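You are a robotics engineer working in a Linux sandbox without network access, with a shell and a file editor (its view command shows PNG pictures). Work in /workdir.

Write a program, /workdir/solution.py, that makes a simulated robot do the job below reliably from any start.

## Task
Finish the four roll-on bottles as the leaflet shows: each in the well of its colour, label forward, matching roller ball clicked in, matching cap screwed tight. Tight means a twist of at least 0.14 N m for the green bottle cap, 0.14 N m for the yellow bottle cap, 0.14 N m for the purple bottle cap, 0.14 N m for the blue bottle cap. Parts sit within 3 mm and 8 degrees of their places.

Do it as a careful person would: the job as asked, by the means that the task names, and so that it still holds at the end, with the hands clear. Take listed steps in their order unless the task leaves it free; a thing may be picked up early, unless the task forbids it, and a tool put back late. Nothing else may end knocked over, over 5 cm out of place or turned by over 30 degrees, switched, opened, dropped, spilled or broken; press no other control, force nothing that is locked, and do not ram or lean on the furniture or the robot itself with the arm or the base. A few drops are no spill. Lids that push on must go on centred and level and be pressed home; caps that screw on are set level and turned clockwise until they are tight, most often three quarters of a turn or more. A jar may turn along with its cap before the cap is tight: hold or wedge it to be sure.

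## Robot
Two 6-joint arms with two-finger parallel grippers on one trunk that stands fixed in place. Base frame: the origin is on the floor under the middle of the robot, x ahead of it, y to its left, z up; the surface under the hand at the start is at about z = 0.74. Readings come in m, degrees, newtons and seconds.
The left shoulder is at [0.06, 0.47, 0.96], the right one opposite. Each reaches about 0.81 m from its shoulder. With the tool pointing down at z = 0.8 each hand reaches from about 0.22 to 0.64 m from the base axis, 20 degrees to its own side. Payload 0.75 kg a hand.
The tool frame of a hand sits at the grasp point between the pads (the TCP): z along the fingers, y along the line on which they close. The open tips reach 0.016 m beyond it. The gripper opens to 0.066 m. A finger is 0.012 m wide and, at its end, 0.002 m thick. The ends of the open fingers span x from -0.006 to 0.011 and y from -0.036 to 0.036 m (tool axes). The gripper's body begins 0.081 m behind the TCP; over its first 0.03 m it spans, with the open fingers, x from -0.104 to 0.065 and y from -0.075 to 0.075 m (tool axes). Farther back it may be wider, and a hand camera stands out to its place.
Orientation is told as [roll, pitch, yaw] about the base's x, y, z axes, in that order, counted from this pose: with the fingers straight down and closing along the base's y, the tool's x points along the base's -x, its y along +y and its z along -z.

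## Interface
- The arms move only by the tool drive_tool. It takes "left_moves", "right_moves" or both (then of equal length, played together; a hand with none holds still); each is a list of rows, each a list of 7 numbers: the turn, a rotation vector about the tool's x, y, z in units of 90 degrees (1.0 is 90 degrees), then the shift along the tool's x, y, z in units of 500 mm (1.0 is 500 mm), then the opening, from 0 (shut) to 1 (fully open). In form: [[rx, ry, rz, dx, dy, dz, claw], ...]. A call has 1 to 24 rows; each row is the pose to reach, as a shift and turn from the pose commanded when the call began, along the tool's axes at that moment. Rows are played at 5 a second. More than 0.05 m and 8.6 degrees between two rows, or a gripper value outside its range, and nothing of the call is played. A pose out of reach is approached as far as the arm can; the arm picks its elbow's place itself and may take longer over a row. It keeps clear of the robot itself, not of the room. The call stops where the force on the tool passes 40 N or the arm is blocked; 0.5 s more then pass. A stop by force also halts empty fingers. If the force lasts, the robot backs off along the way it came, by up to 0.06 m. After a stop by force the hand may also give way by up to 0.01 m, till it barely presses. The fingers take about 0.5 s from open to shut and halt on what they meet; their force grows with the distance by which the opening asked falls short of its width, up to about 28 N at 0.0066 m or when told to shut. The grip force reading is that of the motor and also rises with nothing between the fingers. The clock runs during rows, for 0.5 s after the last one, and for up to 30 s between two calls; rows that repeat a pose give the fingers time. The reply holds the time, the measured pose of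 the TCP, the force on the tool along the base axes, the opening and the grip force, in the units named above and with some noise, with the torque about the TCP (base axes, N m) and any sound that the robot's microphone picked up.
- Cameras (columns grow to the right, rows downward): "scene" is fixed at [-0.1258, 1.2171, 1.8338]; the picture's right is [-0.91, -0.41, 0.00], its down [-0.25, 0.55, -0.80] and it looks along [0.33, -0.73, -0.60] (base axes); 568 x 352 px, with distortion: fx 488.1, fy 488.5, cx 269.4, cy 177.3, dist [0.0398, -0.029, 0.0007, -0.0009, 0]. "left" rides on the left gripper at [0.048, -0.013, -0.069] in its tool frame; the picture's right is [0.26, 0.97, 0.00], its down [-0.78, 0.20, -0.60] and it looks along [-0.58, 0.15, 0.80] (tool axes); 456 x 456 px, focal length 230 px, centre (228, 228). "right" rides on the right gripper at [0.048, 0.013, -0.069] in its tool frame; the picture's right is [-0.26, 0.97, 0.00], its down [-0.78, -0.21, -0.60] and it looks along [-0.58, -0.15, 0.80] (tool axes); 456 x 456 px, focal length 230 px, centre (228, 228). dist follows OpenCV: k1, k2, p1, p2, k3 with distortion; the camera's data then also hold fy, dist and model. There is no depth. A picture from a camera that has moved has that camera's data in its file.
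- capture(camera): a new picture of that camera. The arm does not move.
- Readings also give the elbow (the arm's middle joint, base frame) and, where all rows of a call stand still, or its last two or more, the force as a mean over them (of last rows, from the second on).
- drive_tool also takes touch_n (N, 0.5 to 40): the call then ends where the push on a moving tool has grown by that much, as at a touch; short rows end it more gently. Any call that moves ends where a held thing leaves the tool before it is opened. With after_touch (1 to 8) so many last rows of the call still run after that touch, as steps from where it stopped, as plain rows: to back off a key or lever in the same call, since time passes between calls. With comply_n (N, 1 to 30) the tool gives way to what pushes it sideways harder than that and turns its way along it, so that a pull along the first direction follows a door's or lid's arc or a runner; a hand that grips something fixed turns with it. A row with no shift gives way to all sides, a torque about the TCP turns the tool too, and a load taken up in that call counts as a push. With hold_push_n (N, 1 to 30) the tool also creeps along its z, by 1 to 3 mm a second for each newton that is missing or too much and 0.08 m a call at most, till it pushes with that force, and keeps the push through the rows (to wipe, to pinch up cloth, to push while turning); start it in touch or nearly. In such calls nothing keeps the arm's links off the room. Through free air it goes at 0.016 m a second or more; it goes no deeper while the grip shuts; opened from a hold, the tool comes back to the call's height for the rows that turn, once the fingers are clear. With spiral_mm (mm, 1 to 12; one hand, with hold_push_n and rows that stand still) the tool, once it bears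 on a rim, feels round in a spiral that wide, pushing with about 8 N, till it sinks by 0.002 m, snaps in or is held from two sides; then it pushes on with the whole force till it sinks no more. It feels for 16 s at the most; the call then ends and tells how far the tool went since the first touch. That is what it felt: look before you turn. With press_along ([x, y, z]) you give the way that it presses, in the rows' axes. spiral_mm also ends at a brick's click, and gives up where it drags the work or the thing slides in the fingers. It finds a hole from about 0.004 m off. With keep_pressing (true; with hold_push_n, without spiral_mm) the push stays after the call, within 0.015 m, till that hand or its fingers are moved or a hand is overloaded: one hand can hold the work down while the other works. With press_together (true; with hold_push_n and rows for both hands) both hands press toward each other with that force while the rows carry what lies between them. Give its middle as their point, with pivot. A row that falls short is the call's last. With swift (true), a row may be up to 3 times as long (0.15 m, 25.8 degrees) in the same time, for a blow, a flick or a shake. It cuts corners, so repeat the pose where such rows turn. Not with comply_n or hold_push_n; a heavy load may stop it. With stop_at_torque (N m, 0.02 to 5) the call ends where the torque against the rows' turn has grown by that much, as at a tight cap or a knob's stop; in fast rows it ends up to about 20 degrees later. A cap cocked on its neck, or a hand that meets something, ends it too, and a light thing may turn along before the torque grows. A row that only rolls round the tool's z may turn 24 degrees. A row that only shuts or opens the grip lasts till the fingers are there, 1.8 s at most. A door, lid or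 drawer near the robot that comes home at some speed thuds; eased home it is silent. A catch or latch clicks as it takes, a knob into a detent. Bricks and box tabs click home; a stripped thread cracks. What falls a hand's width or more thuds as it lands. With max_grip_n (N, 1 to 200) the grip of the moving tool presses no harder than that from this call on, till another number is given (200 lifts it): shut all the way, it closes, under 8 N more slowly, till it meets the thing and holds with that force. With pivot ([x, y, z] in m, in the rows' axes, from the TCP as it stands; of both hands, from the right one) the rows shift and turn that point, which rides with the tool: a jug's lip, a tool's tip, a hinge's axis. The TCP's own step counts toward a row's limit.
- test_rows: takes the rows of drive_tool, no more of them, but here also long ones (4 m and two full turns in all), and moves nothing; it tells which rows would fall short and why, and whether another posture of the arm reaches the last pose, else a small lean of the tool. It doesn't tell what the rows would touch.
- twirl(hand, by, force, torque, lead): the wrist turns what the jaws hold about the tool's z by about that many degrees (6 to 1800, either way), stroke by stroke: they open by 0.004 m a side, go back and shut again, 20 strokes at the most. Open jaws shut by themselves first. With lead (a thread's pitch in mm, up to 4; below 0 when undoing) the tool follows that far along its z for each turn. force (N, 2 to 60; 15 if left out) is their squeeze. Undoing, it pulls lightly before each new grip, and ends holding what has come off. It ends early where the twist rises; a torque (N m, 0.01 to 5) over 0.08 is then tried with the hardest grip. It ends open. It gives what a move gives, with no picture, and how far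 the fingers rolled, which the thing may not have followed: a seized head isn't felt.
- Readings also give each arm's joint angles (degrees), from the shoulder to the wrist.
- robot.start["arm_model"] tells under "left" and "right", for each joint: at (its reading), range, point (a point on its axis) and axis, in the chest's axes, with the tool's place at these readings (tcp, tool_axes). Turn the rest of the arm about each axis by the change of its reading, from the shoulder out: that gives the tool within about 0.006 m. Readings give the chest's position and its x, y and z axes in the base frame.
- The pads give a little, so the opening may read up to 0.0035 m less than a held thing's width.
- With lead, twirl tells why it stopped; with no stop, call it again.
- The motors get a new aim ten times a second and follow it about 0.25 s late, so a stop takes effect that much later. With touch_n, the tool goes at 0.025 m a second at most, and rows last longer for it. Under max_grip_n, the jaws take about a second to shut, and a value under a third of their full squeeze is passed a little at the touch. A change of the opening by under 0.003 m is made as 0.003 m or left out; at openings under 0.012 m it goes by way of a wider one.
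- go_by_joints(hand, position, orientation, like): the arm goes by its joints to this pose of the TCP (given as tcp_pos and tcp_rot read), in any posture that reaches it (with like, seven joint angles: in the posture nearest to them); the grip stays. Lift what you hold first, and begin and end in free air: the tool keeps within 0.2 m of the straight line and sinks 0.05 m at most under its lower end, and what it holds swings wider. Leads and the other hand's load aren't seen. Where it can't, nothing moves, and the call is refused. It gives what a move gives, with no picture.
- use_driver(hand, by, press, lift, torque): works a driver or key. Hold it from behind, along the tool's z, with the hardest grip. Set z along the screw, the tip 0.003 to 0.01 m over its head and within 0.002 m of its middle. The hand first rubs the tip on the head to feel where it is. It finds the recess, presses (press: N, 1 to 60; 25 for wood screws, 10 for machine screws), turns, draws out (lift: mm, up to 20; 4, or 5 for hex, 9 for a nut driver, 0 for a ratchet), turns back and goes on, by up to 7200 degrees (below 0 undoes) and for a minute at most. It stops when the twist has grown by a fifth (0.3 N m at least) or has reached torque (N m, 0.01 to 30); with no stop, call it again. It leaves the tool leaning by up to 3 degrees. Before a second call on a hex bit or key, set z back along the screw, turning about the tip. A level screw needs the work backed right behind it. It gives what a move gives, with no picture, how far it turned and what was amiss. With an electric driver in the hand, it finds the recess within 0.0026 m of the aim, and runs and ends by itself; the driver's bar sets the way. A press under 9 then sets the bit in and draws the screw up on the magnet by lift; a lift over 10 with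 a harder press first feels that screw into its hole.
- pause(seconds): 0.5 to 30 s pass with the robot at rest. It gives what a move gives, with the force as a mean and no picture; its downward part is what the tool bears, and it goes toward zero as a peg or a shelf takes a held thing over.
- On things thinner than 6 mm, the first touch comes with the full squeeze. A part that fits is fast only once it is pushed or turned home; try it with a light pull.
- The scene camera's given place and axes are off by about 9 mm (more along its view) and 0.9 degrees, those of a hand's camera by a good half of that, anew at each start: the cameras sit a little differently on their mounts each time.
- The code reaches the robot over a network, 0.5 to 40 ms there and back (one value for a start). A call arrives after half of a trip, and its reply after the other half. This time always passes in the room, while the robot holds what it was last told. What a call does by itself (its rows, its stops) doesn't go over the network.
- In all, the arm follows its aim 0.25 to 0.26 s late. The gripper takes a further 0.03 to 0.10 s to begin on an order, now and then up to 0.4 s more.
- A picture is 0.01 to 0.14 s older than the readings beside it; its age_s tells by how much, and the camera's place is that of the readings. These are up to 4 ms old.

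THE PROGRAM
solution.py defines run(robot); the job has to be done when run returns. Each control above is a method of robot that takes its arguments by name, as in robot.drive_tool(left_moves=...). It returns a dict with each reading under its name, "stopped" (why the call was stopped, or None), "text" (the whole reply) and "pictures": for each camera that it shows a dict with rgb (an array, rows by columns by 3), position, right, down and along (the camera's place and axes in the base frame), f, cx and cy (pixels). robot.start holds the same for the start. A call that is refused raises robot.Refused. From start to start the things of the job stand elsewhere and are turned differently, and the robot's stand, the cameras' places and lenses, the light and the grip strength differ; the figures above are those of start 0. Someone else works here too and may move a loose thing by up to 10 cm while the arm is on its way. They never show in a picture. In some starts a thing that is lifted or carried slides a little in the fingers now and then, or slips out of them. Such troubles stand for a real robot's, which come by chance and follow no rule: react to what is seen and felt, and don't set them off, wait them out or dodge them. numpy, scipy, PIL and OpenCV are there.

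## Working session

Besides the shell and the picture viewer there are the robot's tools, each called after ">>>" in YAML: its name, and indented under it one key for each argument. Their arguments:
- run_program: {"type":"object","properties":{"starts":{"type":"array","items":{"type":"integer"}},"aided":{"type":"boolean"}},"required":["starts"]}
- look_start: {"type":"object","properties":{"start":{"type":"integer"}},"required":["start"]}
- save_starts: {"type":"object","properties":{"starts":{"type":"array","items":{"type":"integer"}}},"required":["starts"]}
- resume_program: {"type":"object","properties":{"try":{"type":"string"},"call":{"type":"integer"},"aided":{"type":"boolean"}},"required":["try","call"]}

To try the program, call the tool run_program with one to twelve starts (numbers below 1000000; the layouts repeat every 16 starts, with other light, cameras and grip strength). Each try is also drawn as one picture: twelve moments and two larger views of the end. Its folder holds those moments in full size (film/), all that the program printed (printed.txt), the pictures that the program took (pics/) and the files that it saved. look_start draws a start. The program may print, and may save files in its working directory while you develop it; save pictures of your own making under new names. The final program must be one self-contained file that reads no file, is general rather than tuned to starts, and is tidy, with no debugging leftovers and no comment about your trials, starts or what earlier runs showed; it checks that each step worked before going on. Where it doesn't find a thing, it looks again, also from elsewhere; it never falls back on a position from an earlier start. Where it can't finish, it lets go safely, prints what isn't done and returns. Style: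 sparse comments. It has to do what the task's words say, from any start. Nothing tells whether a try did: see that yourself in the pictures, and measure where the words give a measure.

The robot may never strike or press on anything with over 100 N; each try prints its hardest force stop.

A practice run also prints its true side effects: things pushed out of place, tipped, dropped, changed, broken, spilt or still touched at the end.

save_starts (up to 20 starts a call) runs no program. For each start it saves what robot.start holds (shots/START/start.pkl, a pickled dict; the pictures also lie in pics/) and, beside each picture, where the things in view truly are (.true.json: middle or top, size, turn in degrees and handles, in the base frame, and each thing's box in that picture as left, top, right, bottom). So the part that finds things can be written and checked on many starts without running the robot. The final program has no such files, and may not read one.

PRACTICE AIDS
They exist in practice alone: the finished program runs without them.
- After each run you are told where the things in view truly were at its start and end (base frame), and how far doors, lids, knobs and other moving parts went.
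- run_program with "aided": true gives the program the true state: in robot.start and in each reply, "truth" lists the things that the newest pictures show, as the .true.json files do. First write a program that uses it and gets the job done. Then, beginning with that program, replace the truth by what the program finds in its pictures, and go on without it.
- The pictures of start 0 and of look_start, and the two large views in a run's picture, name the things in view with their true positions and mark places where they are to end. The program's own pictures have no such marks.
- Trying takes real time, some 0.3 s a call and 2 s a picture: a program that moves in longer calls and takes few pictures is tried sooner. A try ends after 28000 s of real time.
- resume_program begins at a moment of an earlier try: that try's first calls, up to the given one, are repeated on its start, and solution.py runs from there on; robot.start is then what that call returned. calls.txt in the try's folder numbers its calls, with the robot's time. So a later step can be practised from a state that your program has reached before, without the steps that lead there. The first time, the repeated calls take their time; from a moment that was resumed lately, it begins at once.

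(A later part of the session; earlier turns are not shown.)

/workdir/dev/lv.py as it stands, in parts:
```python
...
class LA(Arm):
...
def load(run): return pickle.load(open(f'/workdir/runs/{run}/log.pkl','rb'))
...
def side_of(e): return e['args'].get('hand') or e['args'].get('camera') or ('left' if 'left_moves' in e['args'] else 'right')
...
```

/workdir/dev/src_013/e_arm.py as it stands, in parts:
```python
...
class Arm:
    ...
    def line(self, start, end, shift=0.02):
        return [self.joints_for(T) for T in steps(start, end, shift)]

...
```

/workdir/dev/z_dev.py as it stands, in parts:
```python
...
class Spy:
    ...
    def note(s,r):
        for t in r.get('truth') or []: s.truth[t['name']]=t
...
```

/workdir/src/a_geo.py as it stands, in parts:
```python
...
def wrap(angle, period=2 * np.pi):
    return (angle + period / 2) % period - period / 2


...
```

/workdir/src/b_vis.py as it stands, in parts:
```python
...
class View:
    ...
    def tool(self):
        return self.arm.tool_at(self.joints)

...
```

>>> run_program:
  starts: [32,33,34,35,36,37,38,39]
  aided: true

```text
start 32: the program ran to its end; ended at 1346 s after 796 calls; force stops 0; side effects: none; picture: runs/016_start32/film.png
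truly, at the start (base frame, m): bottle rack middle [0.466, 0.049, 0.756], turned -91.0 degrees; green roll-on bottle middle [0.382, 0.087, 0.777], turned -26.0 degrees; yellow roll-on bottle middle [0.431, -0.139, 0.777], turned 155.0 degrees; purple roll-on bottle middle [0.322, 0.28, 0.777], turned 37.0 degrees; blue roll-on bottle middle [0.558, 0.153, 0.777], turned -100.0 degrees; green roller ball insert middle [0.571, -0.195, 0.748], turned -18.0 degrees; green bottle cap middle [0.509, -0.134, 0.752], turned 77.0 degrees; yellow roller ball insert middle [0.309, -0.077, 0.749], turned -117.0 degrees; yellow bottle cap middle [0.308, 0.012, 0.752], turned 50.0 degrees; purple roller ball insert middle [0.37, 0.171, 0.749], turned -48.0 degrees; purple bottle cap middle [0.331, -0.264, 0.752], turned -41.0 degrees; blue roller ball insert middle [0.497, 0.268, 0.748], turned -138.0 degrees; blue bottle cap middle [0.563, -0.267, 0.752], turned 157.0 degrees; brass collar middle [0.435, -0.335, 0.747], turned -90.0 degrees; warmer chimney middle [0.34, -0.37, 0.767], turned -90.0 degrees; melting cup middle [0.54, -0.365, 0.762], turned -90.0 degrees
truly, at the end (base frame, m): bottle rack middle [0.467, 0.05, 0.756], turned -91.0 degrees; green roll-on bottle middle [0.475, 0.133, 0.787], turned -91.0 degrees; yellow roll-on bottle middle [0.473, 0.078, 0.787], turned -93.0 degrees; purple roll-on bottle middle [0.472, 0.023, 0.787], turned -94.0 degrees; blue roll-on bottle middle [0.471, -0.032, 0.787], turned -93.0 degrees; green bottle cap middle [0.475, 0.133, 0.825], turned -109.0 degrees; yellow bottle cap middle [0.473, 0.078, 0.825], turned -180.0 degrees; purple bottle cap middle [0.472, 0.023, 0.825], turned -177.0 degrees; blue roller ball insert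 middle [0.471, -0.032, 0.828], turned 178.0 degrees; warmer chimney middle [0.34, -0.37, 0.767], turned -90.0 degrees; tea light middle [0.33, -0.46, 0.748], turned -90.0 degrees; warmer base middle [0.45, -0.44, 0.747], turned -90.0 degrees; brass collar middle [0.435, -0.335, 0.747], turned -90.0 degrees; melting cup middle [0.54, -0.365, 0.762], turned -90.0 degrees; melting cup lid middle [0.565, -0.46, 0.755], turned -90.0 degrees
=survey 48 =make_room 48 =gb 80 =yb 128 =pb 161 =bb 220 =gr 266 =yr 316 =pr 357 =br 388    #462 drive_tool ['screw:1729', 'follow:921', 'play:882'] | stopped in row 5 (left hand): the held thing left the tool; the commanded pose is now the measured one
the arm was stopped: stopped in row 5 (left hand): the held thing left the tool; the commanded pose is now the measured one
   #475 drive_tool ['screw:1729', 'follow:921', 'play:882'] | stopped in row 12 (left hand): the held thing left the tool; the commanded pose is now the measured one
the arm was stopped: stopped in row 12 (left hand): the held thing left the tool; the commanded pose is now the measured one
   #488 drive_tool ['screw:1729', 'follow:921', 'play:882'] | stopped in row 9 (left hand): the held thing left the tool; the commanded pose is now the measured one
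the arm was stopped: stopped in row 9 (left hand): the held thing left the tool; the commanded pose is now the measured one
   #499 drive_tool ['screw:1729', 'follow:921', 'play:882'] | stopped in row 9 (left hand): the held thing left the tool; the commanded pose is now the measured one
the arm was stopped: stopped in row 9 (left hand): the held thing left the tool; the commanded pose is now the measured one
   #510 drive_tool ['screw:1729', 'follow:921', 'play:882'] | stopped in row 8 (left hand): the held thing left the tool; the commanded pose is now the measured one
the arm was stopped: stopped in row 8 (left hand): the held thing left the tool; the commanded pose is now the measured one
=yc 598 =pc 679 not tight blue cap
=bc 795 ['yellow', 'purple', 'blue']

start 33: the program ran to its end; ended at 1105 s after 667 calls; force stops 0; side effects: none; picture: runs/016_start33/film.png
truly, at the start (base frame, m): bottle rack middle [0.455, -0.058, 0.756], turned -90.0 degrees; green roll-on bottle middle [0.34, -0.043, 0.777], turned -12.0 degrees; yellow roll-on bottle middle [0.675, 0.22, 0.777], turned -41.0 degrees; purple roll-on bottle middle [0.439, 0.229, 0.777], turned 44.0 degrees; blue roll-on bottle middle [0.333, 0.198, 0.777], turned 49.0 degrees; green roller ball insert middle [0.394, 0.175, 0.748], turned 129.0 degrees; green bottle cap middle [0.352, -0.246, 0.752], turned -87.0 degrees; yellow roller ball insert middle [0.545, 0.189, 0.749], turned -134.0 degrees; yellow bottle cap middle [0.545, -0.249, 0.752], turned -145.0 degrees; purple roller ball insert middle [0.457, -0.228, 0.749], turned 107.0 degrees; purple bottle cap middle [0.298, -0.302, 0.752], turned 123.0 degrees; blue roller ball insert middle [0.529, 0.103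, 0.748], turned 83.0 degrees; blue bottle cap middle [0.316, 0.04, 0.752], turned 19.0 degrees; brass collar middle [0.435, -0.385, 0.747], turned -90.0 degrees; warmer chimney middle [0.34, -0.42, 0.767], turned -90.0 degrees; melting cup middle [0.54, -0.415, 0.762], turned -90.0 degrees
truly, at the end (base frame, m): bottle rack middle [0.455, -0.062, 0.756], turned -90.0 degrees; green roll-on bottle middle [0.461, 0.021, 0.787], turned -91.0 degrees; yellow roll-on bottle middle [0.675, 0.22, 0.777], turned -41.0 degrees; purple roll-on bottle middle [0.462, -0.089, 0.787], turned -90.0 degrees; blue roll-on bottle middle [0.461, -0.144, 0.787], turned -90.0 degrees; green bottle cap middle [0.461, 0.021, 0.825], turned 178.0 degrees; yellow roller ball insert middle [0.545, 0.189, 0.749], turned -134.0 degrees; yellow bottle cap middle [0.545, -0.249, 0.752], turned -145.0 degrees; purple bottle cap middle [0.462, -0.089, 0.825], turned 156.0 degrees; blue bottle cap middle [0.461, -0.144, 0.825], turned -93.0 degrees; warmer chimney middle [0.34, -0.42, 0.767], turned -90.0 degrees; tea light middle [0.33, -0.51, 0.748], turned -90.0 degrees; brass collar middle [0.435, -0.385, 0.747], turned -90.0 degrees; warmer base middle [0.45, -0.49, 0.747], turned -90.0 degrees; melting cup middle [0.54, -0.415, 0.762], turned -90.0 degrees; melting cup lid middle [0.565, -0.51, 0.755], turned -90.0 degrees
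=survey 48 =make_room 58 =gb 138 no way to reach the yellow bottle
no way to reach the yellow bottle
no way to reach the yellow bottle
no way to reach the yellow bottle
no way to reach the yellow bottle
=pb 208 =bb 257 =gr 289 =pr 334 =br 364 =gc 443 not tight purple cap
=pc 542    #619 drive_tool ['screw:1729', 'follow:921', 'play:882'] | stopped in row 9 (right hand): the held thing left the tool; the commanded pose is now the measured one
the arm was stopped: stopped in row 9 (right hand): the held thing left the tool; the commanded pose is now the measured one
   #629 drive_tool ['screw:1729', 'follow:921', 'play:882'] | stopped in row 13 (right hand): the held thing left the tool; the commanded pose is now the measured one
the arm was stopped: stopped in row 13 (right hand): the held thing left the tool; the commanded pose is now the measured one
   #640 drive_tool ['screw:1729', 'follow:921', 'play:882'] | stopped in row 3 (right hand): the held thing left the tool; the commanded pose is now the measured one
the arm was stopped: stopped in row 3 (right hand): the held thing left the tool; the commanded pose is now the measured one
   #650 drive_tool ['screw:1729', 'follow:921', 'play:882'] | stopped in row 10 (right hand): the held thing left the tool; the commanded pose is now the measured one
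the arm was stopped: stopped in row 10 (right hand): the held thing left the tool; the commanded pose is now the measured one
   #661 drive_tool ['screw:1729', 'follow:921', 'play:882'] | stopped in row 10 (right hand): the held thing left the tool; the commanded pose is now the measured one
the arm was stopped: stopped in row 10 (right hand): the held thing left the tool; the commanded pose is now the measured one
['green', 'purple']

start 34: the program ran to its end; ended at 1356 s after 776 calls; force stops 0; side effects: none; picture: runs/016_start34/film.png
truly, at the start (base frame, m): bottle rack middle [0.438, 0.088, 0.756], turned -89.0 degrees; green roll-on bottle middle [0.572, 0.252, 0.777], turned -157.0 degrees; yellow roll-on bottle middle [0.41, 0.317, 0.777], turned 21.0 degrees; purple roll-on bottle middle [0.52, 0.131, 0.777], turned 160.0 degrees; blue roll-on bottle middle [0.352, 0.148, 0.777], turned 52.0 degrees; green roller ball insert middle [0.525, 0.34, 0.748], turned -128.0 degrees; green bottle cap middle [0.486, -0.209, 0.752], turned -117.0 degrees; yellow roller ball insert middle [0.301, 0.107, 0.749], turned -29.0 degrees; yellow bottle cap middle [0.376, -0.212, 0.752], turned -11.0 degrees; purple roller ball insert middle [0.282, -0.061, 0.749], turned 97.0 degrees; purple bottle cap middle [0.38, -0.087, 0.752], turned -92.0 degrees; blue roller ball insert middle [0.348, 0.011, 0.748], turned 147.0 degrees; blue bottle cap middle [0.503, -0.083, 0.752], turned 109.0 degrees; warmer chimney middle [0.34, -0.32, 0.767], turned -90.0 degrees; brass collar middle [0.435, -0.285, 0.747], turned -90.0 degrees; roller holder middle [0.575, 0.06, 0.746], turned -90.0 degrees
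truly, at the end (base frame, m): bottle rack middle [0.437, 0.09, 0.756], turned -90.0 degrees; green roll-on bottle middle [0.443, 0.172, 0.787], turned -90.0 degrees; yellow roll-on bottle middle [0.443, 0.117, 0.787], turned -90.0 degrees; purple roll-on bottle middle [0.443, 0.063, 0.787], turned -90.0 degrees; blue roll-on bottle middle [0.443, 0.007, 0.787], turned -92.0 degrees; green bottle cap middle [0.443, 0.172, 0.825], turned -156.0 degrees; yellow bottle cap middle [0.443, 0.117, 0.825], turned -152.0 degrees; purple bottle cap middle [0.443, 0.063, 0.825], turned -174.0 degrees; blue roller ball insert middle [0.443, 0.007, 0.828], turned 171.0 degrees; blue bottle cap middle [0.443, 0.007, 0.825], turned -179.0 degrees; tea light middle [0.33, -0.41, 0.748], turned -90.0 degrees; warmer chimney middle [0.34, -0.32, 0.767], turned -90.0 degrees; warmer base middle [0.45, -0.39, 0.747], turned -90.0 degrees; melting cup middle [0.54, -0.315, 0.762], turned -90.0 degrees; melting cup lid middle [0.565, -0.41, 0.755], turned -90.0 degrees
d one
the arm was stopped: stopped in row 6 (left hand): the held thing left the tool; the commanded pose is now the measured one
=gc 438    #519 drive_tool ['screw:1729', 'follow:921', 'play:882'] | stopped in row 4 (left hand): the held thing left the tool; the commanded pose is now the measured one
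the arm was stopped: stopped in row 4 (left hand): the held thing left the tool; the commanded pose is now the measured one
   #530 drive_tool ['screw:1729', 'follow:921', 'play:882'] | stopped in row 8 (left hand): the held thing left the tool; the commanded pose is now the measured one
the arm was stopped: stopped in row 8 (left hand): the held thing left the tool; the commanded pose is now the measured one
   #541 drive_tool ['screw:1729', 'follow:921', 'play:882'] | stopped in row 4 (left hand): the held thing left the tool; the commanded pose is now the measured one
the arm was stopped: stopped in row 4 (left hand): the held thing left the tool; the commanded pose is now the measured one
=yc 558    #629 drive_tool ['screw:1729', 'follow:921', 'play:882'] | stopped in row 10 (left hand): the held thing left the tool; the commanded pose is now the measured one
the arm was stopped: stopped in row 10 (left hand): the held thing left the tool; the commanded pose is now the measured one
   #648 drive_tool ['screw:1729', 'follow:921', 'play:882'] | stopped in row 9 (left hand): the held thing left the tool; the commanded pose is now the measured one
the arm was stopped: stopped in row 9 (left hand): the held thing left the tool; the commanded pose is now the measured one
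   #660 drive_tool ['screw:1729', 'follow:921', 'play:882'] | stopped in row 8 (left hand): the held thing left the tool; the commanded pose is now the measured one
the arm was stopped: stopped in row 8 (left hand): the held thing left the tool; the commanded pose is now the measured one
   #672 drive_tool ['screw:1729', 'follow:921', 'play:882'] | stopped in row 10 (left hand): the held thing left the tool; the commanded pose is now the measured one
the arm was stopped: stopped in row 10 (left hand): the held thing left the tool; the commanded pose is now the measured one
   #683 drive_tool ['screw:1729', 'follow:921', 'play:882'] | stopped in row 10 (left hand): the held thing left the tool; the commanded pose is now the measured one
the arm was stopped: stopped in row 10 (left hand): the held thing left the tool; the commanded pose is now the measured one
=bc 775 ['green', 'yellow', 'blue']

start 35: the program ran to its end; ended at 1636 s after 1063 calls; force stops 1, the hardest at 46 N; side effects: none; picture: runs/016_start35/film.png
truly, at the start (base frame, m): bottle rack middle [0.537, 0.163, 0.756], turned -89.0 degrees; green roll-on bottle middle [0.494, -0.034, 0.777], turned 98.0 degrees; yellow roll-on bottle middle [0.437, 0.214, 0.777], turned 127.0 degrees; purple roll-on bottle middle [0.336, 0.14, 0.777], turned -28.0 degrees; blue roll-on bottle middle [0.379, 0.303, 0.777], turned -135.0 degrees; green roller ball insert middle [0.594, -0.076, 0.748], turned 32.0 degrees; green bottle cap middle [0.351, -0.129, 0.752], turned 159.0 degrees; yellow roller ball insert middle [0.536, 0.331, 0.749], turned 8.0 degrees; yellow bottle cap middle [0.62, -0.213, 0.752], turned -34.0 degrees; purple roller ball insert middle [0.512, -0.081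, 0.749], turned 5.0 degrees; purple bottle cap middle [0.477, -0.195, 0.752], turned 70.0 degrees; blue roller ball insert middle [0.421, -0.072, 0.748], turned 118.0 degrees; blue bottle cap middle [0.419, 0.122, 0.752], turned -163.0 degrees; warmer chimney middle [0.39, -0.32, 0.767], turned -90.0 degrees; roller holder middle [0.625, 0.06, 0.746], turned -90.0 degrees; brass collar middle [0.485, -0.285, 0.747], turned -90.0 degrees
truly, at the end (base frame, m): bottle rack middle [0.537, 0.163, 0.756], turned -89.0 degrees; green roll-on bottle middle [0.542, 0.245, 0.787], turned -90.0 degrees; yellow roll-on bottle middle [0.542, 0.19, 0.787], turned -89.0 degrees; purple roll-on bottle middle [0.543, 0.135, 0.787], turned -91.0 degrees; blue roll-on bottle middle [0.544, 0.08, 0.787], turned -91.0 degrees; green bottle cap middle [0.542, 0.245, 0.825], turned -147.0 degrees; yellow roller ball insert middle [0.542, 0.19, 0.828], turned -138.0 degrees; yellow bottle cap middle [0.408, 0.094, 0.753], turned -103.0 degrees; purple bottle cap middle [0.543, 0.135, 0.825], turned -68.0 degrees; blue bottle cap middle [0.544, 0.08, 0.825], turned -169.0 degrees; tea light middle [0.38, -0.41, 0.748], turned -90.0 degrees; warmer chimney middle [0.39, -0.32, 0.767], turned -90.0 degrees; warmer base middle [0.5, -0.39, 0.747], turned -90.0 degrees; brass collar middle [0.485, -0.285, 0.747], turned -90.0 degrees; melting cup middle [0.59, -0.315, 0.762], turned -90.0 degrees
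=survey 48 =make_room 48 =gb 93 =yb 127 =pb 161 =bb 193 the green roller cannot be held over its seat
=gr 288 =yr 318 the purple roller has moved
=pr 389 =br 423    #516 drive_tool ['screw:1729', 'follow:921', 'play:882'] | stopped in row 5 (left hand): the held thing left the tool; the commanded pose is now the measured one
the arm was stopped: stopped in row 5 (left hand): the held thing left the tool; the commanded pose is now the measured one
   #528 drive_tool ['screw:1729', 'follow:921', 'play:882'] | stopped in row 3 (left hand): the held thing left the tool; the commanded pose is now the measured one
the arm was stopped: stopped in row 3 (left hand): the held thing left the tool; the commanded pose is now the measured one
=gc 545 the fingers missed the yellow cap
the yellow cap has moved
the fingers missed the yellow cap
the fingers missed the yellow cap
the yellow cap has moved
the fingers missed the yellow cap
the fingers missed the yellow cap
no good grip on the yellow cap
the fingers missed the yellow cap
the fingers missed the yellow cap
the fingers missed the yellow cap
the fingers missed the yellow cap
the fingers missed the yellow cap
the fingers missed the yellow cap
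the yellow cap has moved
no good grip on the yellow cap
the fingers missed the yellow cap
the yellow cap has moved
the fingers missed the yellow cap
the fingers missed the yellow cap
the fingers missed the yellow cap
the yellow cap has moved
the fingers missed the yellow cap
the fingers missed the yellow cap
no good grip on the yellow cap
the yellow cap has moved
no way to reach the yellow cap
no way to reach the yellow cap
the fingers missed the purple cap
the fingers missed the purple cap
the fingers missed the purple cap
the fingers missed the purple cap
the purple cap has moved
the fingers missed the purple cap
the fingers missed the purple cap
no good grip on the purple cap
   #915 drive_tool ['move:928', 'follow:921', 'play:882'] | stops so far: 1, the hardest at 46 N ; stopped in row 4 (left hand): the force on the tool passed its limit at 46 N (the readings are from after the stop); the commanded pose is now the measured one
the arm was stopped: stopped in row 4 (left hand): the force on the tool passed its limit at 46 N (the readings are from after the stop); the commanded pose is now the measured one
=pc 963 the blue cap has moved
=bc 1062 ['green', 'purple', 'blue']

start 36: the program ran to its end; ended at 1540 s after 896 calls; force stops 0; side effects: none; picture: runs/016_start36/film.png
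truly, at the start (base frame, m): bottle rack middle [0.441, 0.044, 0.756], turned -89.0 degrees; green roll-on bottle middle [0.543, 0.237, 0.777], turned -94.0 degrees; yellow roll-on bottle middle [0.524, 0.148, 0.777], turned 178.0 degrees; purple roll-on bottle middle [0.426, 0.211, 0.777], turned -79.0 degrees; blue roll-on bottle middle [0.442, 0.306, 0.777], turned -58.0 degrees; green roller ball insert middle [0.358, 0.253, 0.748], turned 155.0 degrees; green bottle cap middle [0.503, -0.119, 0.752], turned 161.0 degrees; yellow roller ball insert middle [0.492, -0.164, 0.749], turned 96.0 degrees; yellow bottle cap middle [0.309, 0.197, 0.752], turned -56.0 degrees; purple roller ball insert middle [0.446, -0.188, 0.749], turned -93.0 degrees; purple bottle cap middle [0.342, -0.155, 0.752], turned -100.0 degrees; blue roller ball insert middle [0.349, 0.044, 0.748], turned -103.0 degrees; blue bottle cap middle [0.582, -0.133, 0.752], turned -180.0 degrees; warmer chimney middle [0.34, -0.32, 0.767], turned -90.0 degrees; brass collar middle [0.435, -0.285, 0.747], turned -90.0 degrees; roller holder middle [0.575, 0.06, 0.746], turned -90.0 degrees
truly, at the end (base frame, m): bottle rack middle [0.447, 0.048, 0.756], turned -89.0 degrees; green roll-on bottle middle [0.451, 0.131, 0.787], turned -89.0 degrees; yellow roll-on bottle middle [0.452, 0.076, 0.787], turned -89.0 degrees; purple roll-on bottle middle [0.453, 0.021, 0.787], turned -89.0 degrees; blue roll-on bottle middle [0.454, -0.034, 0.787], turned -89.0 degrees; green bottle cap middle [0.451, 0.131, 0.825], turned -77.0 degrees; yellow bottle cap middle [0.452, 0.076, 0.825], turned 165.0 degrees; purple bottle cap middle [0.453, 0.021, 0.825], turned -180.0 degrees; blue roller ball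 insert middle [0.454, -0.034, 0.828], turned -175.0 degrees; blue bottle cap middle [0.454, -0.034, 0.825], turned 171.0 degrees; tea light middle [0.33, -0.41, 0.748], turned -90.0 degrees; warmer chimney middle [0.34, -0.32, 0.767], turned -90.0 degrees; warmer base middle [0.45, -0.39, 0.747], turned -90.0 degrees; brass collar middle [0.435, -0.285, 0.747], turned -90.0 degrees
ow the measured one
the arm was stopped: stopped in row 10 (left hand): the held thing left the tool; the commanded pose is now the measured one
   #652 drive_tool ['screw:1729', 'follow:921', 'play:882'] | stopped in row 10 (left hand): the held thing left the tool; the commanded pose is now the measured one
the arm was stopped: stopped in row 10 (left hand): the held thing left the tool; the commanded pose is now the measured one
   #664 drive_tool ['screw:1729', 'follow:921', 'play:882'] | stopped in row 11 (left hand): the held thing left the tool; the commanded pose is now the measured one
the arm was stopped: stopped in row 11 (left hand): the held thing left the tool; the commanded pose is now the measured one
   #676 drive_tool ['screw:1729', 'follow:921', 'play:882'] | stopped in row 10 (left hand): the held thing left the tool; the commanded pose is now the measured one
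the arm was stopped: stopped in row 10 (left hand): the held thing left the tool; the commanded pose is now the measured one
=pc 766    #849 drive_tool ['screw:1729', 'follow:921', 'play:882'] | stopped in row 14 (right hand): the held thing left the tool; the commanded pose is now the measured one
the arm was stopped: stopped in row 14 (right hand): the held thing left the tool; the commanded pose is now the measured one
   #859 drive_tool ['screw:1729', 'follow:921', 'play:882'] | stopped in row 14 (right hand): the held thing left the tool; the commanded pose is now the measured one
the arm was stopped: stopped in row 14 (right hand): the held thing left the tool; the commanded pose is now the measured one
   #870 drive_tool ['screw:1729', 'follow:921', 'play:882'] | stopped in row 11 (right hand): the held thing left the tool; the commanded pose is now the measured one
the arm was stopped: stopped in row 11 (right hand): the held thing left the tool; the commanded pose is now the measured one
   #880 drive_tool ['screw:1729', 'follow:921', 'play:882'] | stopped in row 9 (right hand): the held thing left the tool; the commanded pose is now the measured one
the arm was stopped: stopped in row 9 (right hand): the held thing left the tool; the commanded pose is now the measured one
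   #890 drive_tool ['screw:1729', 'follow:921', 'play:882'] | stopped in row 12 (right hand): the held thing left the tool; the commanded pose is now the measured one
the arm was stopped: stopped in row 12 (right hand): the held thing left the tool; the commanded pose is now the measured one
['purple']

start 37: the program ran to its end; ended at 1478 s after 871 calls; force stops 0; side effects: none; picture: runs/016_start37/film.png
truly, at the start (base frame, m): bottle rack middle [0.495, 0.09, 0.756], turned -88.0 degrees; green roll-on bottle middle [0.459, 0.316, 0.777], turned 93.0 degrees; yellow roll-on bottle middle [0.58, -0.056, 0.777], turned 129.0 degrees; purple roll-on bottle middle [0.595, 0.289, 0.777], turned -162.0 degrees; blue roll-on bottle middle [0.379, 0.209, 0.777], turned 48.0 degrees; green roller ball insert middle [0.324, 0.207, 0.748], turned 127.0 degrees; green bottle cap middle [0.41, -0.061, 0.752], turned -71.0 degrees; yellow roller ball insert middle [0.536, 0.268, 0.749], turned 158.0 degrees; yellow bottle cap middle [0.33, 0.141, 0.752], turned 10.0 degrees; purple roller ball insert middle [0.402, 0.308, 0.749], turned -22.0 degrees; purple bottle cap middle [0.572, 0.062, 0.752], turned -162.0 degrees; blue roller ball insert middle [0.498, 0.378, 0.748], turned -148.0 degrees; blue bottle cap middle [0.375, 0.029, 0.752], turned -176.0 degrees; warmer chimney middle [0.39, -0.27, 0.767], turned -90.0 degrees; brass collar middle [0.485, -0.235, 0.747], turned -90.0 degrees; tea light middle [0.38, -0.36, 0.748], turned -90.0 degrees
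truly, at the end (base frame, m): bottle rack middle [0.495, 0.09, 0.756], turned -89.0 degrees; green roll-on bottle middle [0.5, 0.173, 0.787], turned -89.0 degrees; yellow roll-on bottle middle [0.501, 0.117, 0.787], turned -92.0 degrees; blue roll-on bottle middle [0.502, 0.007, 0.787], turned -89.0 degrees; green bottle cap middle [0.5, 0.173, 0.825], turned 67.0 degrees; yellow bottle cap middle [0.501, 0.117, 0.825], turned 176.0 degrees; purple bottle cap middle [0.502, 0.062, 0.825], turned -138.0 degrees; blue roller ball insert middle [0.502, 0.007, 0.828], turned 162.0 degrees; blue bottle cap middle [0.502, 0.007, 0.825], turned 155.0 degrees; tea light middle [0.38, -0.36, 0.748], turned -90.0 degrees; warmer chimney middle [0.39, -0.27, 0.767], turned -90.0 degrees; warmer base middle [0.5, -0.34, 0.747], turned -90.0 degrees; brass collar middle [0.485, -0.235, 0.747], turned -90.0 degrees; melting cup lid middle [0.615, -0.36, 0.755], turned -90.0 degrees
=survey 48 =make_room 63 =gb 115 =yb 165 =pb 198 =bb 245 =gr 273 =yr 318 =pr 344 =br 371    #443 drive_tool ['screw:1729', 'follow:921', 'play:882'] | stopped in row 9 (left hand): the held thing left the tool; the commanded pose is now the measured one
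the arm was stopped: stopped in row 9 (left hand): the held thing left the tool; the commanded pose is now the measured one
   #455 drive_tool ['screw:1729', 'follow:921', 'play:882'] | stopped in row 11 (left hand): the held thing left the tool; the commanded pose is now the measured one
the arm was stopped: stopped in row 11 (left hand): the held thing left the tool; the commanded pose is now the measured one
   #469 drive_tool ['screw:1729', 'follow:921', 'play:882'] | stopped in row 10 (left hand): the held thing left the tool; the commanded pose is now the measured one
the arm was stopped: stopped in row 10 (left hand): the held thing left the tool; the commanded pose is now the measured one
   #481 drive_tool ['screw:1729', 'follow:921', 'play:882'] | stopped in row 6 (left hand): the held thing left the tool; the commanded pose is now the measured one
the arm was stopped: stopped in row 6 (left hand): the held thing left the tool; the commanded pose is now the measured one
   #492 drive_tool ['screw:1729', 'follow:921', 'play:882'] | stopped in row 8 (left hand): the held thing left the tool; the commanded pose is now the measured one
the arm was stopped: stopped in row 8 (left hand): the held thing left the tool; the commanded pose is now the measured one
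   #579 drive_tool ['screw:1729', 'follow:921', 'play:882'] | stopped in row 14 (left hand): the held thing left the tool; the commanded pose is now the measured one
the arm was stopped: stopped in row 14 (left hand): the held thing left the tool; the commanded pose is now the measured one
   #601 drive_tool ['screw:1729', 'follow:921', 'play:882'] | stopped in row 7 (left hand): the held thing left the tool; the commanded pose is now the measured one
the arm was stopped: stopped in row 7 (left hand): the held thing left the tool; the commanded pose is now the measured one
=yc 656 =pc 764 =bc 870 ['yellow', 'purple', 'blue']

start 38: the program ran to its end; ended at 1323 s after 783 calls; force stops 0; side effects: none; picture: runs/016_start38/film.png
truly, at the start (base frame, m): bottle rack middle [0.455, 0.042, 0.756], turned 0.0 degrees; green roll-on bottle middle [0.528, 0.167, 0.777], turned -11.0 degrees; yellow roll-on bottle middle [0.534, 0.221, 0.777], turned 144.0 degrees; purple roll-on bottle middle [0.407, 0.148, 0.777], turned 34.0 degrees; blue roll-on bottle middle [0.392, 0.201, 0.777], turned 84.0 degrees; green roller ball insert middle [0.507, -0.127, 0.748], turned 51.0 degrees; green bottle cap middle [0.347, -0.159, 0.752], turned -136.0 degrees; yellow roller ball insert middle [0.546, -0.075, 0.749], turned 19.0 degrees; yellow bottle cap middle [0.461, -0.048, 0.752], turned -131.0 degrees; purple roller ball insert middle [0.59, -0.151, 0.749], turned -63.0 degrees; purple bottle cap middle [0.41, -0.273, 0.752], turned 148.0 degrees; blue roller ball insert middle [0.358, -0.255, 0.748], turned -76.0 degrees; blue bottle cap middle [0.51, -0.242, 0.752], turned 172.0 degrees; warmer chimney middle [0.39, -0.37, 0.767], turned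 -90.0 degrees; brass collar middle [0.485, -0.335, 0.747], turned -90.0 degrees; tea light middle [0.38, -0.46, 0.748], turned -90.0 degrees
truly, at the end (base frame, m): bottle rack middle [0.455, 0.044, 0.756], turned 0.0 degrees; green roll-on bottle middle [0.372, 0.051, 0.787], turned -2.0 degrees; yellow roll-on bottle middle [0.427, 0.05, 0.787], turned 0.0 degrees; purple roll-on bottle middle [0.482, 0.05, 0.787], turned -3.0 degrees; blue roll-on bottle middle [0.537, 0.05, 0.787], turned -3.0 degrees; green bottle cap middle [0.372, 0.051, 0.825], turned 175.0 degrees; yellow bottle cap middle [0.427, 0.05, 0.825], turned -82.0 degrees; purple bottle cap middle [0.482, 0.05, 0.825], turned -83.0 degrees; blue roller ball insert middle [0.537, 0.05, 0.828], turned -89.0 degrees; blue bottle cap middle [0.537, 0.05, 0.825], turned -112.0 degrees; warmer chimney middle [0.39, -0.37, 0.767], turned -90.0 degrees; tea light middle [0.38, -0.46, 0.748], turned -90.0 degrees; warmer base middle [0.5, -0.44, 0.747], turned -90.0 degrees; brass collar middle [0.485, -0.335, 0.747], turned -90.0 degrees; melting cup middle [0.59, -0.365, 0.762], turned -90.0 degrees; melting cup lid middle [0.615, -0.46, 0.755], turned -90.0 degrees
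=survey 48 =make_room 48 =gb 96 =yb 133 =pb 166 =bb 202 =gr 249 =yr 292 =pr 321 =br 350 =gc 428    #518 drive_tool ['screw:1729', 'follow:921', 'play:882'] | stopped in row 11 (left hand): the held thing left the tool; the commanded pose is now the measured one
the arm was stopped: stopped in row 11 (left hand): the held thing left the tool; the commanded pose is now the measured one
   #529 drive_tool ['screw:1729', 'follow:921', 'play:882'] | stopped in row 12 (left hand): the held thing left the tool; the commanded pose is now the measured one
the arm was stopped: stopped in row 12 (left hand): the held thing left the tool; the commanded pose is now the measured one
   #549 drive_tool ['screw:1729', 'follow:921', 'play:882'] | stopped in row 11 (left hand): the held thing left the tool; the commanded pose is now the measured one
the arm was stopped: stopped in row 11 (left hand): the held thing left the tool; the commanded pose is now the measured one
   #568 drive_tool ['screw:1729', 'follow:921', 'play:882'] | stopped in row 11 (left hand): the held thing left the tool; the commanded pose is now the measured one
the arm was stopped: stopped in row 11 (left hand): the held thing left the tool; the commanded pose is now the measured one
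   #580 drive_tool ['screw:1729', 'follow:921', 'play:882'] | stopped in row 11 (left hand): the held thing left the tool; the commanded pose is now the measured one
the arm was stopped: stopped in row 11 (left hand): the held thing left the tool; the commanded pose is now the measured one
=pc 673    #760 drive_tool ['screw:1729', 'follow:921', 'play:882'] | stopped in row 12 (left hand): the held thing left the tool; the commanded pose is now the measured one
the arm was stopped: stopped in row 12 (left hand): the held thing left the tool; the commanded pose is now the measured one
=bc 782 ['green', 'purple', 'blue']

start 39: the program ran to its end; ended at 1627 s after 947 calls; force stops 0; side effects: none; picture: runs/016_start39/film.png
truly, at the start (base frame, m): bottle rack middle [0.454, -0.04, 0.756], turned -90.0 degrees; green roll-on bottle middle [0.575, 0.08, 0.777], turned -107.0 degrees; yellow roll-on bottle middle [0.344, -0.012, 0.777], turned -13.0 degrees; purple roll-on bottle middle [0.501, 0.141, 0.777], turned -31.0 degrees; blue roll-on bottle middle [0.559, 0.176, 0.777], turned 24.0 degrees; green roller ball insert middle [0.526, 0.018, 0.749], turned -38.0 degrees; green bottle cap middle [0.569, -0.248, 0.752], turned 154.0 degrees; yellow roller ball insert middle [0.518, 0.095, 0.749], turned 179.0 degrees; yellow bottle cap middle [0.333, -0.304, 0.752], turned -26.0 degrees; purple roller ball insert middle [0.319, -0.204, 0.749], turned -76.0 degrees; purple bottle cap middle [0.463, -0.272, 0.752], turned 77.0 degrees; blue roller ball insert middle [0.403, -0.234, 0.748], turned -152.0 degrees; blue bottle cap middle [0.524, -0.042, 0.752], turned 85.0 degrees; brass collar middle [0.435, -0.385, 0.747], turned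 -90.0 degrees; warmer chimney middle [0.34, -0.42, 0.767], turned -90.0 degrees; melting cup middle [0.54, -0.415, 0.762], turned -90.0 degrees
truly, at the end (base frame, m): bottle rack middle [0.455, -0.037, 0.756], turned -87.0 degrees; green roll-on bottle middle [0.457, 0.045, 0.787], turned -87.0 degrees; yellow roll-on bottle middle [0.46, -0.009, 0.787], turned -87.0 degrees; purple roll-on bottle middle [0.463, -0.064, 0.787], turned -87.0 degrees; blue roll-on bottle middle [0.465, -0.118, 0.787], turned -87.0 degrees; green bottle cap middle [0.457, 0.045, 0.825], turned 145.0 degrees; yellow roller ball insert middle [0.46, -0.009, 0.828], turned 141.0 degrees; yellow bottle cap middle [0.46, -0.009, 0.825], turned -180.0 degrees; purple roller ball insert middle [0.463, -0.064, 0.828], turned 168.0 degrees; purple bottle cap middle [0.463, -0.064, 0.825], turned -169.0 degrees; blue bottle cap middle [0.465, -0.118, 0.825], turned -162.0 degrees; warmer chimney middle [0.34, -0.42, 0.767], turned -90.0 degrees; tea light middle [0.33, -0.51, 0.748], turned -90.0 degrees; brass collar middle [0.435, -0.385, 0.747], turned -90.0 degrees; warmer base middle [0.45, -0.49, 0.747], turned -90.0 degrees; melting cup middle [0.54, -0.415, 0.762], turned -90.0 degrees
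e is now the measured one
the arm was stopped: stopped in row 9 (right hand): the held thing left the tool; the commanded pose is now the measured one
   #775 drive_tool ['screw:1729', 'follow:921', 'play:882'] | stopped in row 9 (right hand): the held thing left the tool; the commanded pose is now the measured one
the arm was stopped: stopped in row 9 (right hand): the held thing left the tool; the commanded pose is now the measured one
   #810 drive_tool ['screw:1729', 'follow:921', 'play:882'] | stopped in row 11 (right hand): the held thing left the tool; the commanded pose is now the measured one
the arm was stopped: stopped in row 11 (right hand): the held thing left the tool; the commanded pose is now the measured one
   #828 drive_tool ['screw:1729', 'follow:921', 'play:882'] | stopped in row 14 (right hand): the held thing left the tool; the commanded pose is now the measured one
the arm was stopped: stopped in row 14 (right hand): the held thing left the tool; the commanded pose is now the measured one
   #901 drive_tool ['screw:1729', 'follow:921', 'play:882'] | stopped in row 8 (right hand): the held thing left the tool; the commanded pose is now the measured one
the arm was stopped: stopped in row 8 (right hand): the held thing left the tool; the commanded pose is now the measured one
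   #911 drive_tool ['screw:1729', 'follow:921', 'play:882'] | stopped in row 9 (right hand): the held thing left the tool; the commanded pose is now the measured one
the arm was stopped: stopped in row 9 (right hand): the held thing left the tool; the commanded pose is now the measured one
   #921 drive_tool ['screw:1729', 'follow:921', 'play:882'] | stopped in row 10 (right hand): the held thing left the tool; the commanded pose is now the measured one
the arm was stopped: stopped in row 10 (right hand): the held thing left the tool; the commanded pose is now the measured one
   #931 drive_tool ['screw:1729', 'follow:921', 'play:882'] | stopped in row 13 (right hand): the held thing left the tool; the commanded pose is now the measured one
the arm was stopped: stopped in row 13 (right hand): the held thing left the tool; the commanded pose is now the measured one
   #941 drive_tool ['screw:1729', 'follow:921', 'play:882'] | stopped in row 11 (right hand): the held thing left the tool; the commanded pose is now the measured one
the arm was stopped: stopped in row 11 (right hand): the held thing left the tool; the commanded pose is now the measured one
['yellow']
```

```bash
cd /workdir && cat > dev/t34.py <<'E'
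exec(open('/workdir/dev/lv.py').read().split("if __name__")[0])
np.set_printoptions(precision=1)
# screwing summary
for run in sys.argv[1:]:
    L=load(run); print(run); line=''; cur=None; prev=None; tot=0
    for i,e in enumerate(L):
        st='/'.join(x.split(':')[0] for x in e['stack'])
        if '/screw/' not in st or e['name']!='drive_tool': continue
        s=side_of(e); A=LA(s,e['arms'][s]); A.note(e['reply']); P=A.tool[:3,3]
        if 'travel' in st:
            if 'park' in st: continue
            caps=[k for k,(state,T) in e['things'].items() if 'cap' in k and state=='fitted']
            new=caps[-1]
            if new!=cur: print(line); line='  %s:'%new; cur=new; prev=None; tot=0; fresh=True
            elif not line.endswith('|'): line+=' |'
            continue
        if fresh: line+=' #%d %s lean %.0f '%(e['n'],s[0],np.degrees(np.arccos(-A.tool[2,2]))); fresh=False
        T={t['name']:t for t in e['reply'].get('truth') or []}; c=T.get(cur.split()[0]+' bottle cap')
        if c:
            if prev is not None: tot+=wrap(prev-c['yaw'],360)
            prev=c['yaw']
        rows=e['args'][s+'_moves']
        if 'screw/follow' in st and rows[0][6]==0:
            if tot>600 or e['reply']['stopped'] or A.torque[2]>.16 or not c: line+=' %s:%.0f%s'%('%.0f'%tot if c else '?',A.torque[2]*100,'!' if e['reply']['stopped'] else '')
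    print(line)
E
python3 dev/t34.py 016_start3[2-9] 2>&1 | cut -c1-260; python3 dev/t34.py $(cd runs; ls -d 016*) | cut -c1-250
```

```text
Traceback (most recent call last):
  File "/workdir/dev/t34.py", line 5, in <module>
    L=load(run); print(run); line=''; cur=None; prev=None; tot=0
  File "<string>", line 6, in load
FileNotFoundError: [Errno 2] No such file or directory: '/workdir/runs/016_start3[2-9]/log.pkl'
016_start32

  green cap: #425 l lean 0  653:4 712:22 722:11 719:-7 719:-1! | 721:16 721:24 718:-2! | 719:24 719:5! | 721:23 719:0! | 721:23 719:0!
  yellow cap: #557 l lean 0  658:6 716:19 724:39 723:28
  purple cap: #634 l lean 19  609:4 659:1 699:9 723:21 723:39 723:26
  blue cap: | #735 r lean 20  607:5 657:9 697:12 722:15 723:28 722:13 722:15 723:27 722:22 722:13 723:28 722:19
016_start33

  green cap: #401 l lean 10  634:10 694:3 721:28 722:21 722:25
  purple cap: #482 r lean 0  656:2 710:17 723:23 723:26 720:17 723:25 723:25 720:14 723:20 723:23 722:14
  blue cap: | #583 r lean 0  661:0 718:29 720:17 718:-3! | 718:6! | 718:-2 719:1! | 719:3! | 721:25 719:4!
016_start34

  green cap: #352 l lean 0  660:4 719:26 722:30 719:1! | 722:27 719:4! | 719:13 718:1! | 719:2 719:-1! | 722:32 722:32 722:31
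  yellow cap: #482 l lean 0  654:9 708:17 723:28 720:17 720:2! | 720:15 719:-3! | 720:10 719:0! | 723:26 723:28 723:27
  purple cap: #593 l lean 0  657:2 715:27 721:25 719:-2! | 722:6 722:13 722:14 722:22 719:1! | 723:11 722:20 720:3! | 722:25 720:1! | 721:28 720:3!
  blue cap: #731 l lean 10  658:3 716:29 724:43
016_start35

  green cap: #480 l lean 0  659:1 716:29 719:12 718:6! | 722:44 718:-2 714:1! | 722:39 722:39 722:39
  purple cap: #914 l lean 1  | 654:2 711:13 725:39 725:36
  blue cap: #1019 l lean 20  660:3 719:28 723:42
016_start36

  green cap: #415 l lean 0  657:2 716:27 722:16 722:14 722:15 722:14 722:17 722:17 722:13 720:5 718:-2! | 719:22 719:3! | 719:24 719:0! | 720:33 720:-3! | 721:29 720:-4!
  yellow cap: #572 l lean 0  654:2 713:22 723:17 723:19 723:18 723:22 723:19 721:21 724:21 724:18 721:2! | 724:21 724:15 721:2! | 724:21 724:15 721:2! | 722:28 721:3! | 724:18 724:16 721:-1!
  purple cap: #724 l lean 10  639:6 698:7 723:28 723:26 723:35
  blue cap: | #814 r lean 1  603:3 664:2 722:28 720:0! | 720:1! | 721:18 720:10! | 718:2! | 718:3!
016_start37

  green cap: #407 l lean 0  657:4 716:23 722:23 720:5! | 723:12 722:27 721:1! | 723:12 723:21 721:-1! | 721:25 721:1! | 722:20 721:7!
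  yellow cap: #542 l lean 0  660:5 719:27 722:19 722:19 720:2! | 722:21 722:21 720:5 722:20 722:24 720:3! | 722:19 722:20 722:18 722:23 722:18 722:14 722:18 722:20 722:22 722:22 722:18 722:20 722:21 722:23 721:24 722:26
  purple cap: #705 l lean 10  605:4 656:7 696:8 722:16 722:28 722:23 722:16 722:22 722:20 722:17 722:31 722:22
  blue cap: #819 l lean 30  647:2 697:14 723:32 723:24
016_start38

  green cap: #387 l lean 0  661:3 720:27 723:26 724:30
  yellow cap: #482 l lean 0  653:1 711:22 722:16 720:0! | 722:15 720:-3! | 723:14 723:13 723:14 721:16 720:-3! | 723:14 723:18 723:18 722:14 721:-3! | 723:13 721:-5!
  purple cap: #628 l lean 10  607:4 657:3 697:6 723:18 723:35 723:25
  blue cap: #714 l lean 30  608:1 658:12 716:24 722:19 720:-4 719:-10! | 722:33 722:27 722:35
016_start39

  green cap: #473 l lean 0  653:3 711:21 723:13 723:16 723:14 723:12 723:16 723:15 720:-4! | 720:0! | 723:17 719:1! | 721:9 722:13 718:-14 719:0! | 719:1!
  yellow cap: | #621 r lean 20  649:4 689:9 723:32 723:13 723:32
  purple cap: | #701 r lean 0  651:7 708:17 722:21 720:-2! | 722:18 722:21 722:21 722:6 720:-1! | 722:19 722:20 721:9 722:22 720:-1! | 722:24 722:21 722:20 722:23 722:21 721:3 722:24 722:19 720:10 723:29 720:-1! | 723:18 723:23 723:21 721:-4!
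  blue cap: | #865 r lean 0  652:7 709:22 721:15 720:0! | 719:-1! | 719:-1! | 719:-1! | 719:1!
```

```bash
cd /workdir && python3 dev/lv.py 016_start32 452 490 | cut -c1-200 | sed 's/set_cap\///; s/attempt\///; s/; the commanded.*//'; python3 - <<'E'
import pickle
L=pickle.load(open('/workdir/runs/016_start32/log.pkl','rb'))
e=[x for x in L if x['n']==462][0]; print(e['reply']['text'][:1500])
E
```

```text
452 l work/g/screw 14 t684 p [482.2 138.8  98.9] err [0.9 0.  1. ] 0.5 F [-6.1  5.3  0.1] Tz 0.04 w23.4 g28 
453 l work/g/screw 14 t687 p [482.4 135.1  98.1] err [ 1.1 -0.6  0.7] 0.6 F [1.6 0.3 3.5] Tz 0.04 w23.4 g28 
454 l work/g/screw 14 t690 p [479.4 133.3  98. ] err [ 0.7 -0.9  0.6] 1.5 F [ 6.2 -5.7 -0.1] Tz 0.22 w23.4 g28 
455 l work/g/screw/open_to 1 t691 p [479.3 133.3  98. ] err [ 0.5 -0.8  0.6] 0.4 F [ 7.  -5.3 -1.8] Tz 0.02 w38.4 g0 
456 l work/g/screw 23 t696 p [479.1 139.   98.6] err [ 0.1 -1.2  0.2] 7.4 F [ 7.1 -6.6 -0.8] Tz 0.00 w38.4 g0 
457 l work/g/screw 1 t697 p [478.8 139.4  99.1] err [-0.2 -0.8  0.7] 0.3 F [ 7.7 -5.5 -1. ] Tz 0.04 w38.4 g0 
458 l work/g/screw/move 2 t698 p [478.4 139.2  98.8] err [-0.2 -1.   0.4] 0.3 F [ 6.  -4.6 -1.8] Tz 0.00 w38.4 g0 
459 l work/g/screw/open_to 1 t699 p [478.3 139.3  99. ] err [-0.3 -0.9  0.6] 0.3 F [ 7.1 -5.8 -0.5] Tz -0.03 w23.6 g28 
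460 l work/g/screw 14 t702 p [483.8 140.4  98.5] err [2.6 1.6 1.1] 1.4 F [-2.8  2.   1. ] Tz 0.11 w23.7 g28 
461 l work/g/screw 14 t706 p [487.7 132.9 100.9] err [ 6.4 -2.8  3.5] 1.8 F [11.8 -9.5  5.8] Tz -0.07 w17.3 g29 
462 l work/g/screw 14 t708 p [482.5 127.  104.3] err [ 3.8 -7.1  6.9] 38.5 F [-0.6  0.6  0.5] Tz -0.01 w0.0 g19 stopped in row 5 (left hand): the held thing left the tool; the commande
463 r work/g/screw 0 t709 p [ 268.  -452.3  280. ] err [-1.9 -2.1  0.1] 0.1 F [-0.1 -0.1  0.1] Tz 0.03 w34.9 g0 
464 l work/recover/move 2 t710 p [483.  126.7 104.4] err [0.2 0.2 0.1] 0.0 F [ 1.7 -2.2 -1.2] Tz -0.05 w0.0 g20 
465 l work/recover/open_to 3 t712 p [482.  125.  104.5] err [-0.8 -1.5  0.2] 0.3 F [ 4.8 -5.1  1.1] Tz -0.05 w10.0 g0 
466 l work/recover/move 7 t713 p [480.8 126.7 149.5] err [-1.1  1.9 -4.8] 1.0 F [ 1.7 -1.2 -2.4] Tz 0.02 w10.0 g0 
467 l work/g/screw/travel 20 t718 p [476.9 142.5 145.7] err [-1.7  2.3 -4.2] 0.9 F [ 7.4 -5.9 -1.5] Tz -0.02 w37.9 g0 
468 l k/g/screw/travel/regain_step 0 t719 p [477.  142.6 146.8] err [-1.6  2.4 -3.1] 0.6 F [ 4.1 -4.  -1.4] Tz 0.00 w37.9 g0 
469 l work/g/screw/travel 3 t720 p [478.  140.3 127.7] err [-0.6  0.1 -0.7] 0.4 F [ 1.5 -0.6  1.3] Tz -0.06 w37.9 g0 
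470 l work/g/screw/move 2 t721 p [478.9 140.  113.5] err [ 0.3 -0.2  0.1] 0.1 F [ 0.5 -1.2  1.7] Tz 0.02 w37.9 g0 
471 l work/g/screw/move 3 t722 p [479.2 140.5  98.7] err [0.6 0.3 0.3] 0.2 F [ 0.  -0.5  2. ] Tz 0.02 w37.9 g0 
472 l work/g/screw/open_to 1 t723 p [479.2 140.5  98.4] err [ 0.6  0.3 -0. ] 0.2 F [ 0.1 -1.5  5.4] Tz 0.02 w23.6 g28 
473 l work/g/screw 14 t727 p [480.  139.6  97.5] err [-1.2  0.9  0.1] 0.9 F [-4.6  3.5  1.4] Tz 0.16 w23.7 g28 
474 l work/g/screw 14 t730 p [484.4 135.   97.7] err [ 3.1 -0.7  0.3] 1.6 F [ 6.3 -5.1  5.9] Tz 0.24 w22.9 g29 
475 l work/g/screw 14 t733 p [474.  122.4 101.2] err [ -4.8 -11.8   3.8] 2.2 F [ 2.1 -3.3  0.2] Tz -0.02 w0.0 g22 stopped in row 12 (left hand): the held thing left the tool; the comma
476 r work/g/screw 0 t735 p [ 267.9 -452.3  280. ] err [-2.  -2.1  0.1] 0.1 F [ 0.3  0.1 -0.4] Tz 0.02 w34.9 g0 
477 l work/recover/move 2 t736 p [474.  121.7 101.3] err [0.1 0.  0.2] 0.0 F [ 1.9 -1.3 -0.1] Tz -0.04 w0.0 g22 
478 l work/recover/open_to 3 t737 p [474.  121.7 101.3] err [0.1 0.  0.2] 0.3 F [-1.6  0.1  0.1] Tz -0.02 w10.0 g1 
479 l work/recover/move 7 t739 p [473.4 122.3 148.2] err [-0.5  0.8 -3. ] 0.7 F [ 2.3 -2.7 -2.7] Tz 0.03 w10.0 g0 
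480 l work/g/screw/travel 22 t744 p [476.4 141.6 147.9] err [-2.2  1.4 -2. ] 14.7 F [ 3.1 -1.9 -2.5] Tz -0.06 w37.9 g0 
481 l work/g/screw/travel 3 t745 p [476.7 141.7 148. ] err [-1.9  1.5 -1.9] 0.9 F [ 3.7 -2.9 -1.2] Tz 0.03 w37.9 g0 
482 l k/g/screw/travel/regain_step 0 t746 p [477.  141.4 148.8] err [-1.6  1.2 -1.1] 0.5 F [ 7.1 -5.5 -1.1] Tz 0.00 w37.9 g0 
483 l work/g/screw/travel 3 t747 p [477.9 140.9 127.6] err [-0.7  0.7 -0.8] 0.1 F [-0.1 -0.4  1.4] Tz -0.02 w37.9 g0 
484 l work/g/screw/move 2 t748 p [478.1 141.2 113.4] err [-0.5  1.  -0. ] 0.1 F [-0.5 -0.8  2.6] Tz -0.01 w37.9 g0 
485 l work/g/screw/move 3 t749 p [479.  140.3  98.1] err [ 0.4  0.1 -0.3] 0.0 F [ 1.1 -1.4  2. ] Tz 0.00 w37.9 g0 
486 l work/g/screw/open_to 1 t750 p [478.6 140.3  97.5] err [ 0.   0.1 -0.9] 0.1 F [ 1.4 -1.7  5.8] Tz 0.00 w23.6 g28 
487 l work/g/screw 14 t754 p [475.7 134.7  97.7] err [-5.6 -4.   0.3] 1.2 F [-5.6  3.2  4. ] Tz 0.24 w22.6 g28 
488 l work/g/screw 14 t756 p [480.6 135.5  99.5] err [-0.7 -0.3  2.1] 20.8 F [ 0.6 -0.2  3.5] Tz 0.05 w0.0 g22 stopped in row 9 (left hand): the held thing left the tool
489 r work/g/screw 0 t758 p [ 267.9 -452.3  280.1] err [-2.  -2.1  0.2] 0.1 F [ 0.9  0.  -0.3] Tz -0.01 w34.9 g0 
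490 l work/recover/move 2 t759 p [479.7 134.6  99.5] err [-0.3 -0.1  0.1] 0.1 F [ 0.2 -0.6  3.6] Tz -0.01 w0.0 g22 
time_s: 707.6
left_tcp_pos: [0.477, 0.1226, 0.8459]
left_tcp_rot: [-1.1, -2.0, -51.2]
left_ft_force: [-0.6, 0.6, 0.5]
left_wrist_torque: [-0.06, -0.04, -0.01]
left_gripper_width: 0.0
left_grasp_force: 19.4
left_joint angles: [39.3, 43.8, 0.0, 63.6, 1.6, 70.9, -12.5]
left_elbow: [0.254, 0.3108, 1.1349]
right_tcp_pos: [0.2567, -0.4603, 1.0209]
right_tcp_rot: [-1.9, 3.2, 3.1]
right_ft_force: [0.0, 0.1, 0.4]
right_wrist_torque: [0.02, 0.0, -0.01]
right_gripper_width: 0.0349
right_grasp_force: 0.1
right_joint angles: [4.6, -28.4, 0.0, 124.5, -1.8, 87.2, 1.6]
right_elbow: [-0.03, -0.477, 1.252]
left joints allow a turn about the tool's z of: [160.0, -180.0]
chest position: [0.0002, 0.0001, 0.9601]
chest axes: [[1.0, 0.0, -0.0001], [0.0, 1.0, 0.0001], [0.0001, -0.0001, 1.0]]
stopped in row 5 (left hand): the held thing left the tool; the commanded pose is now the measured one
```

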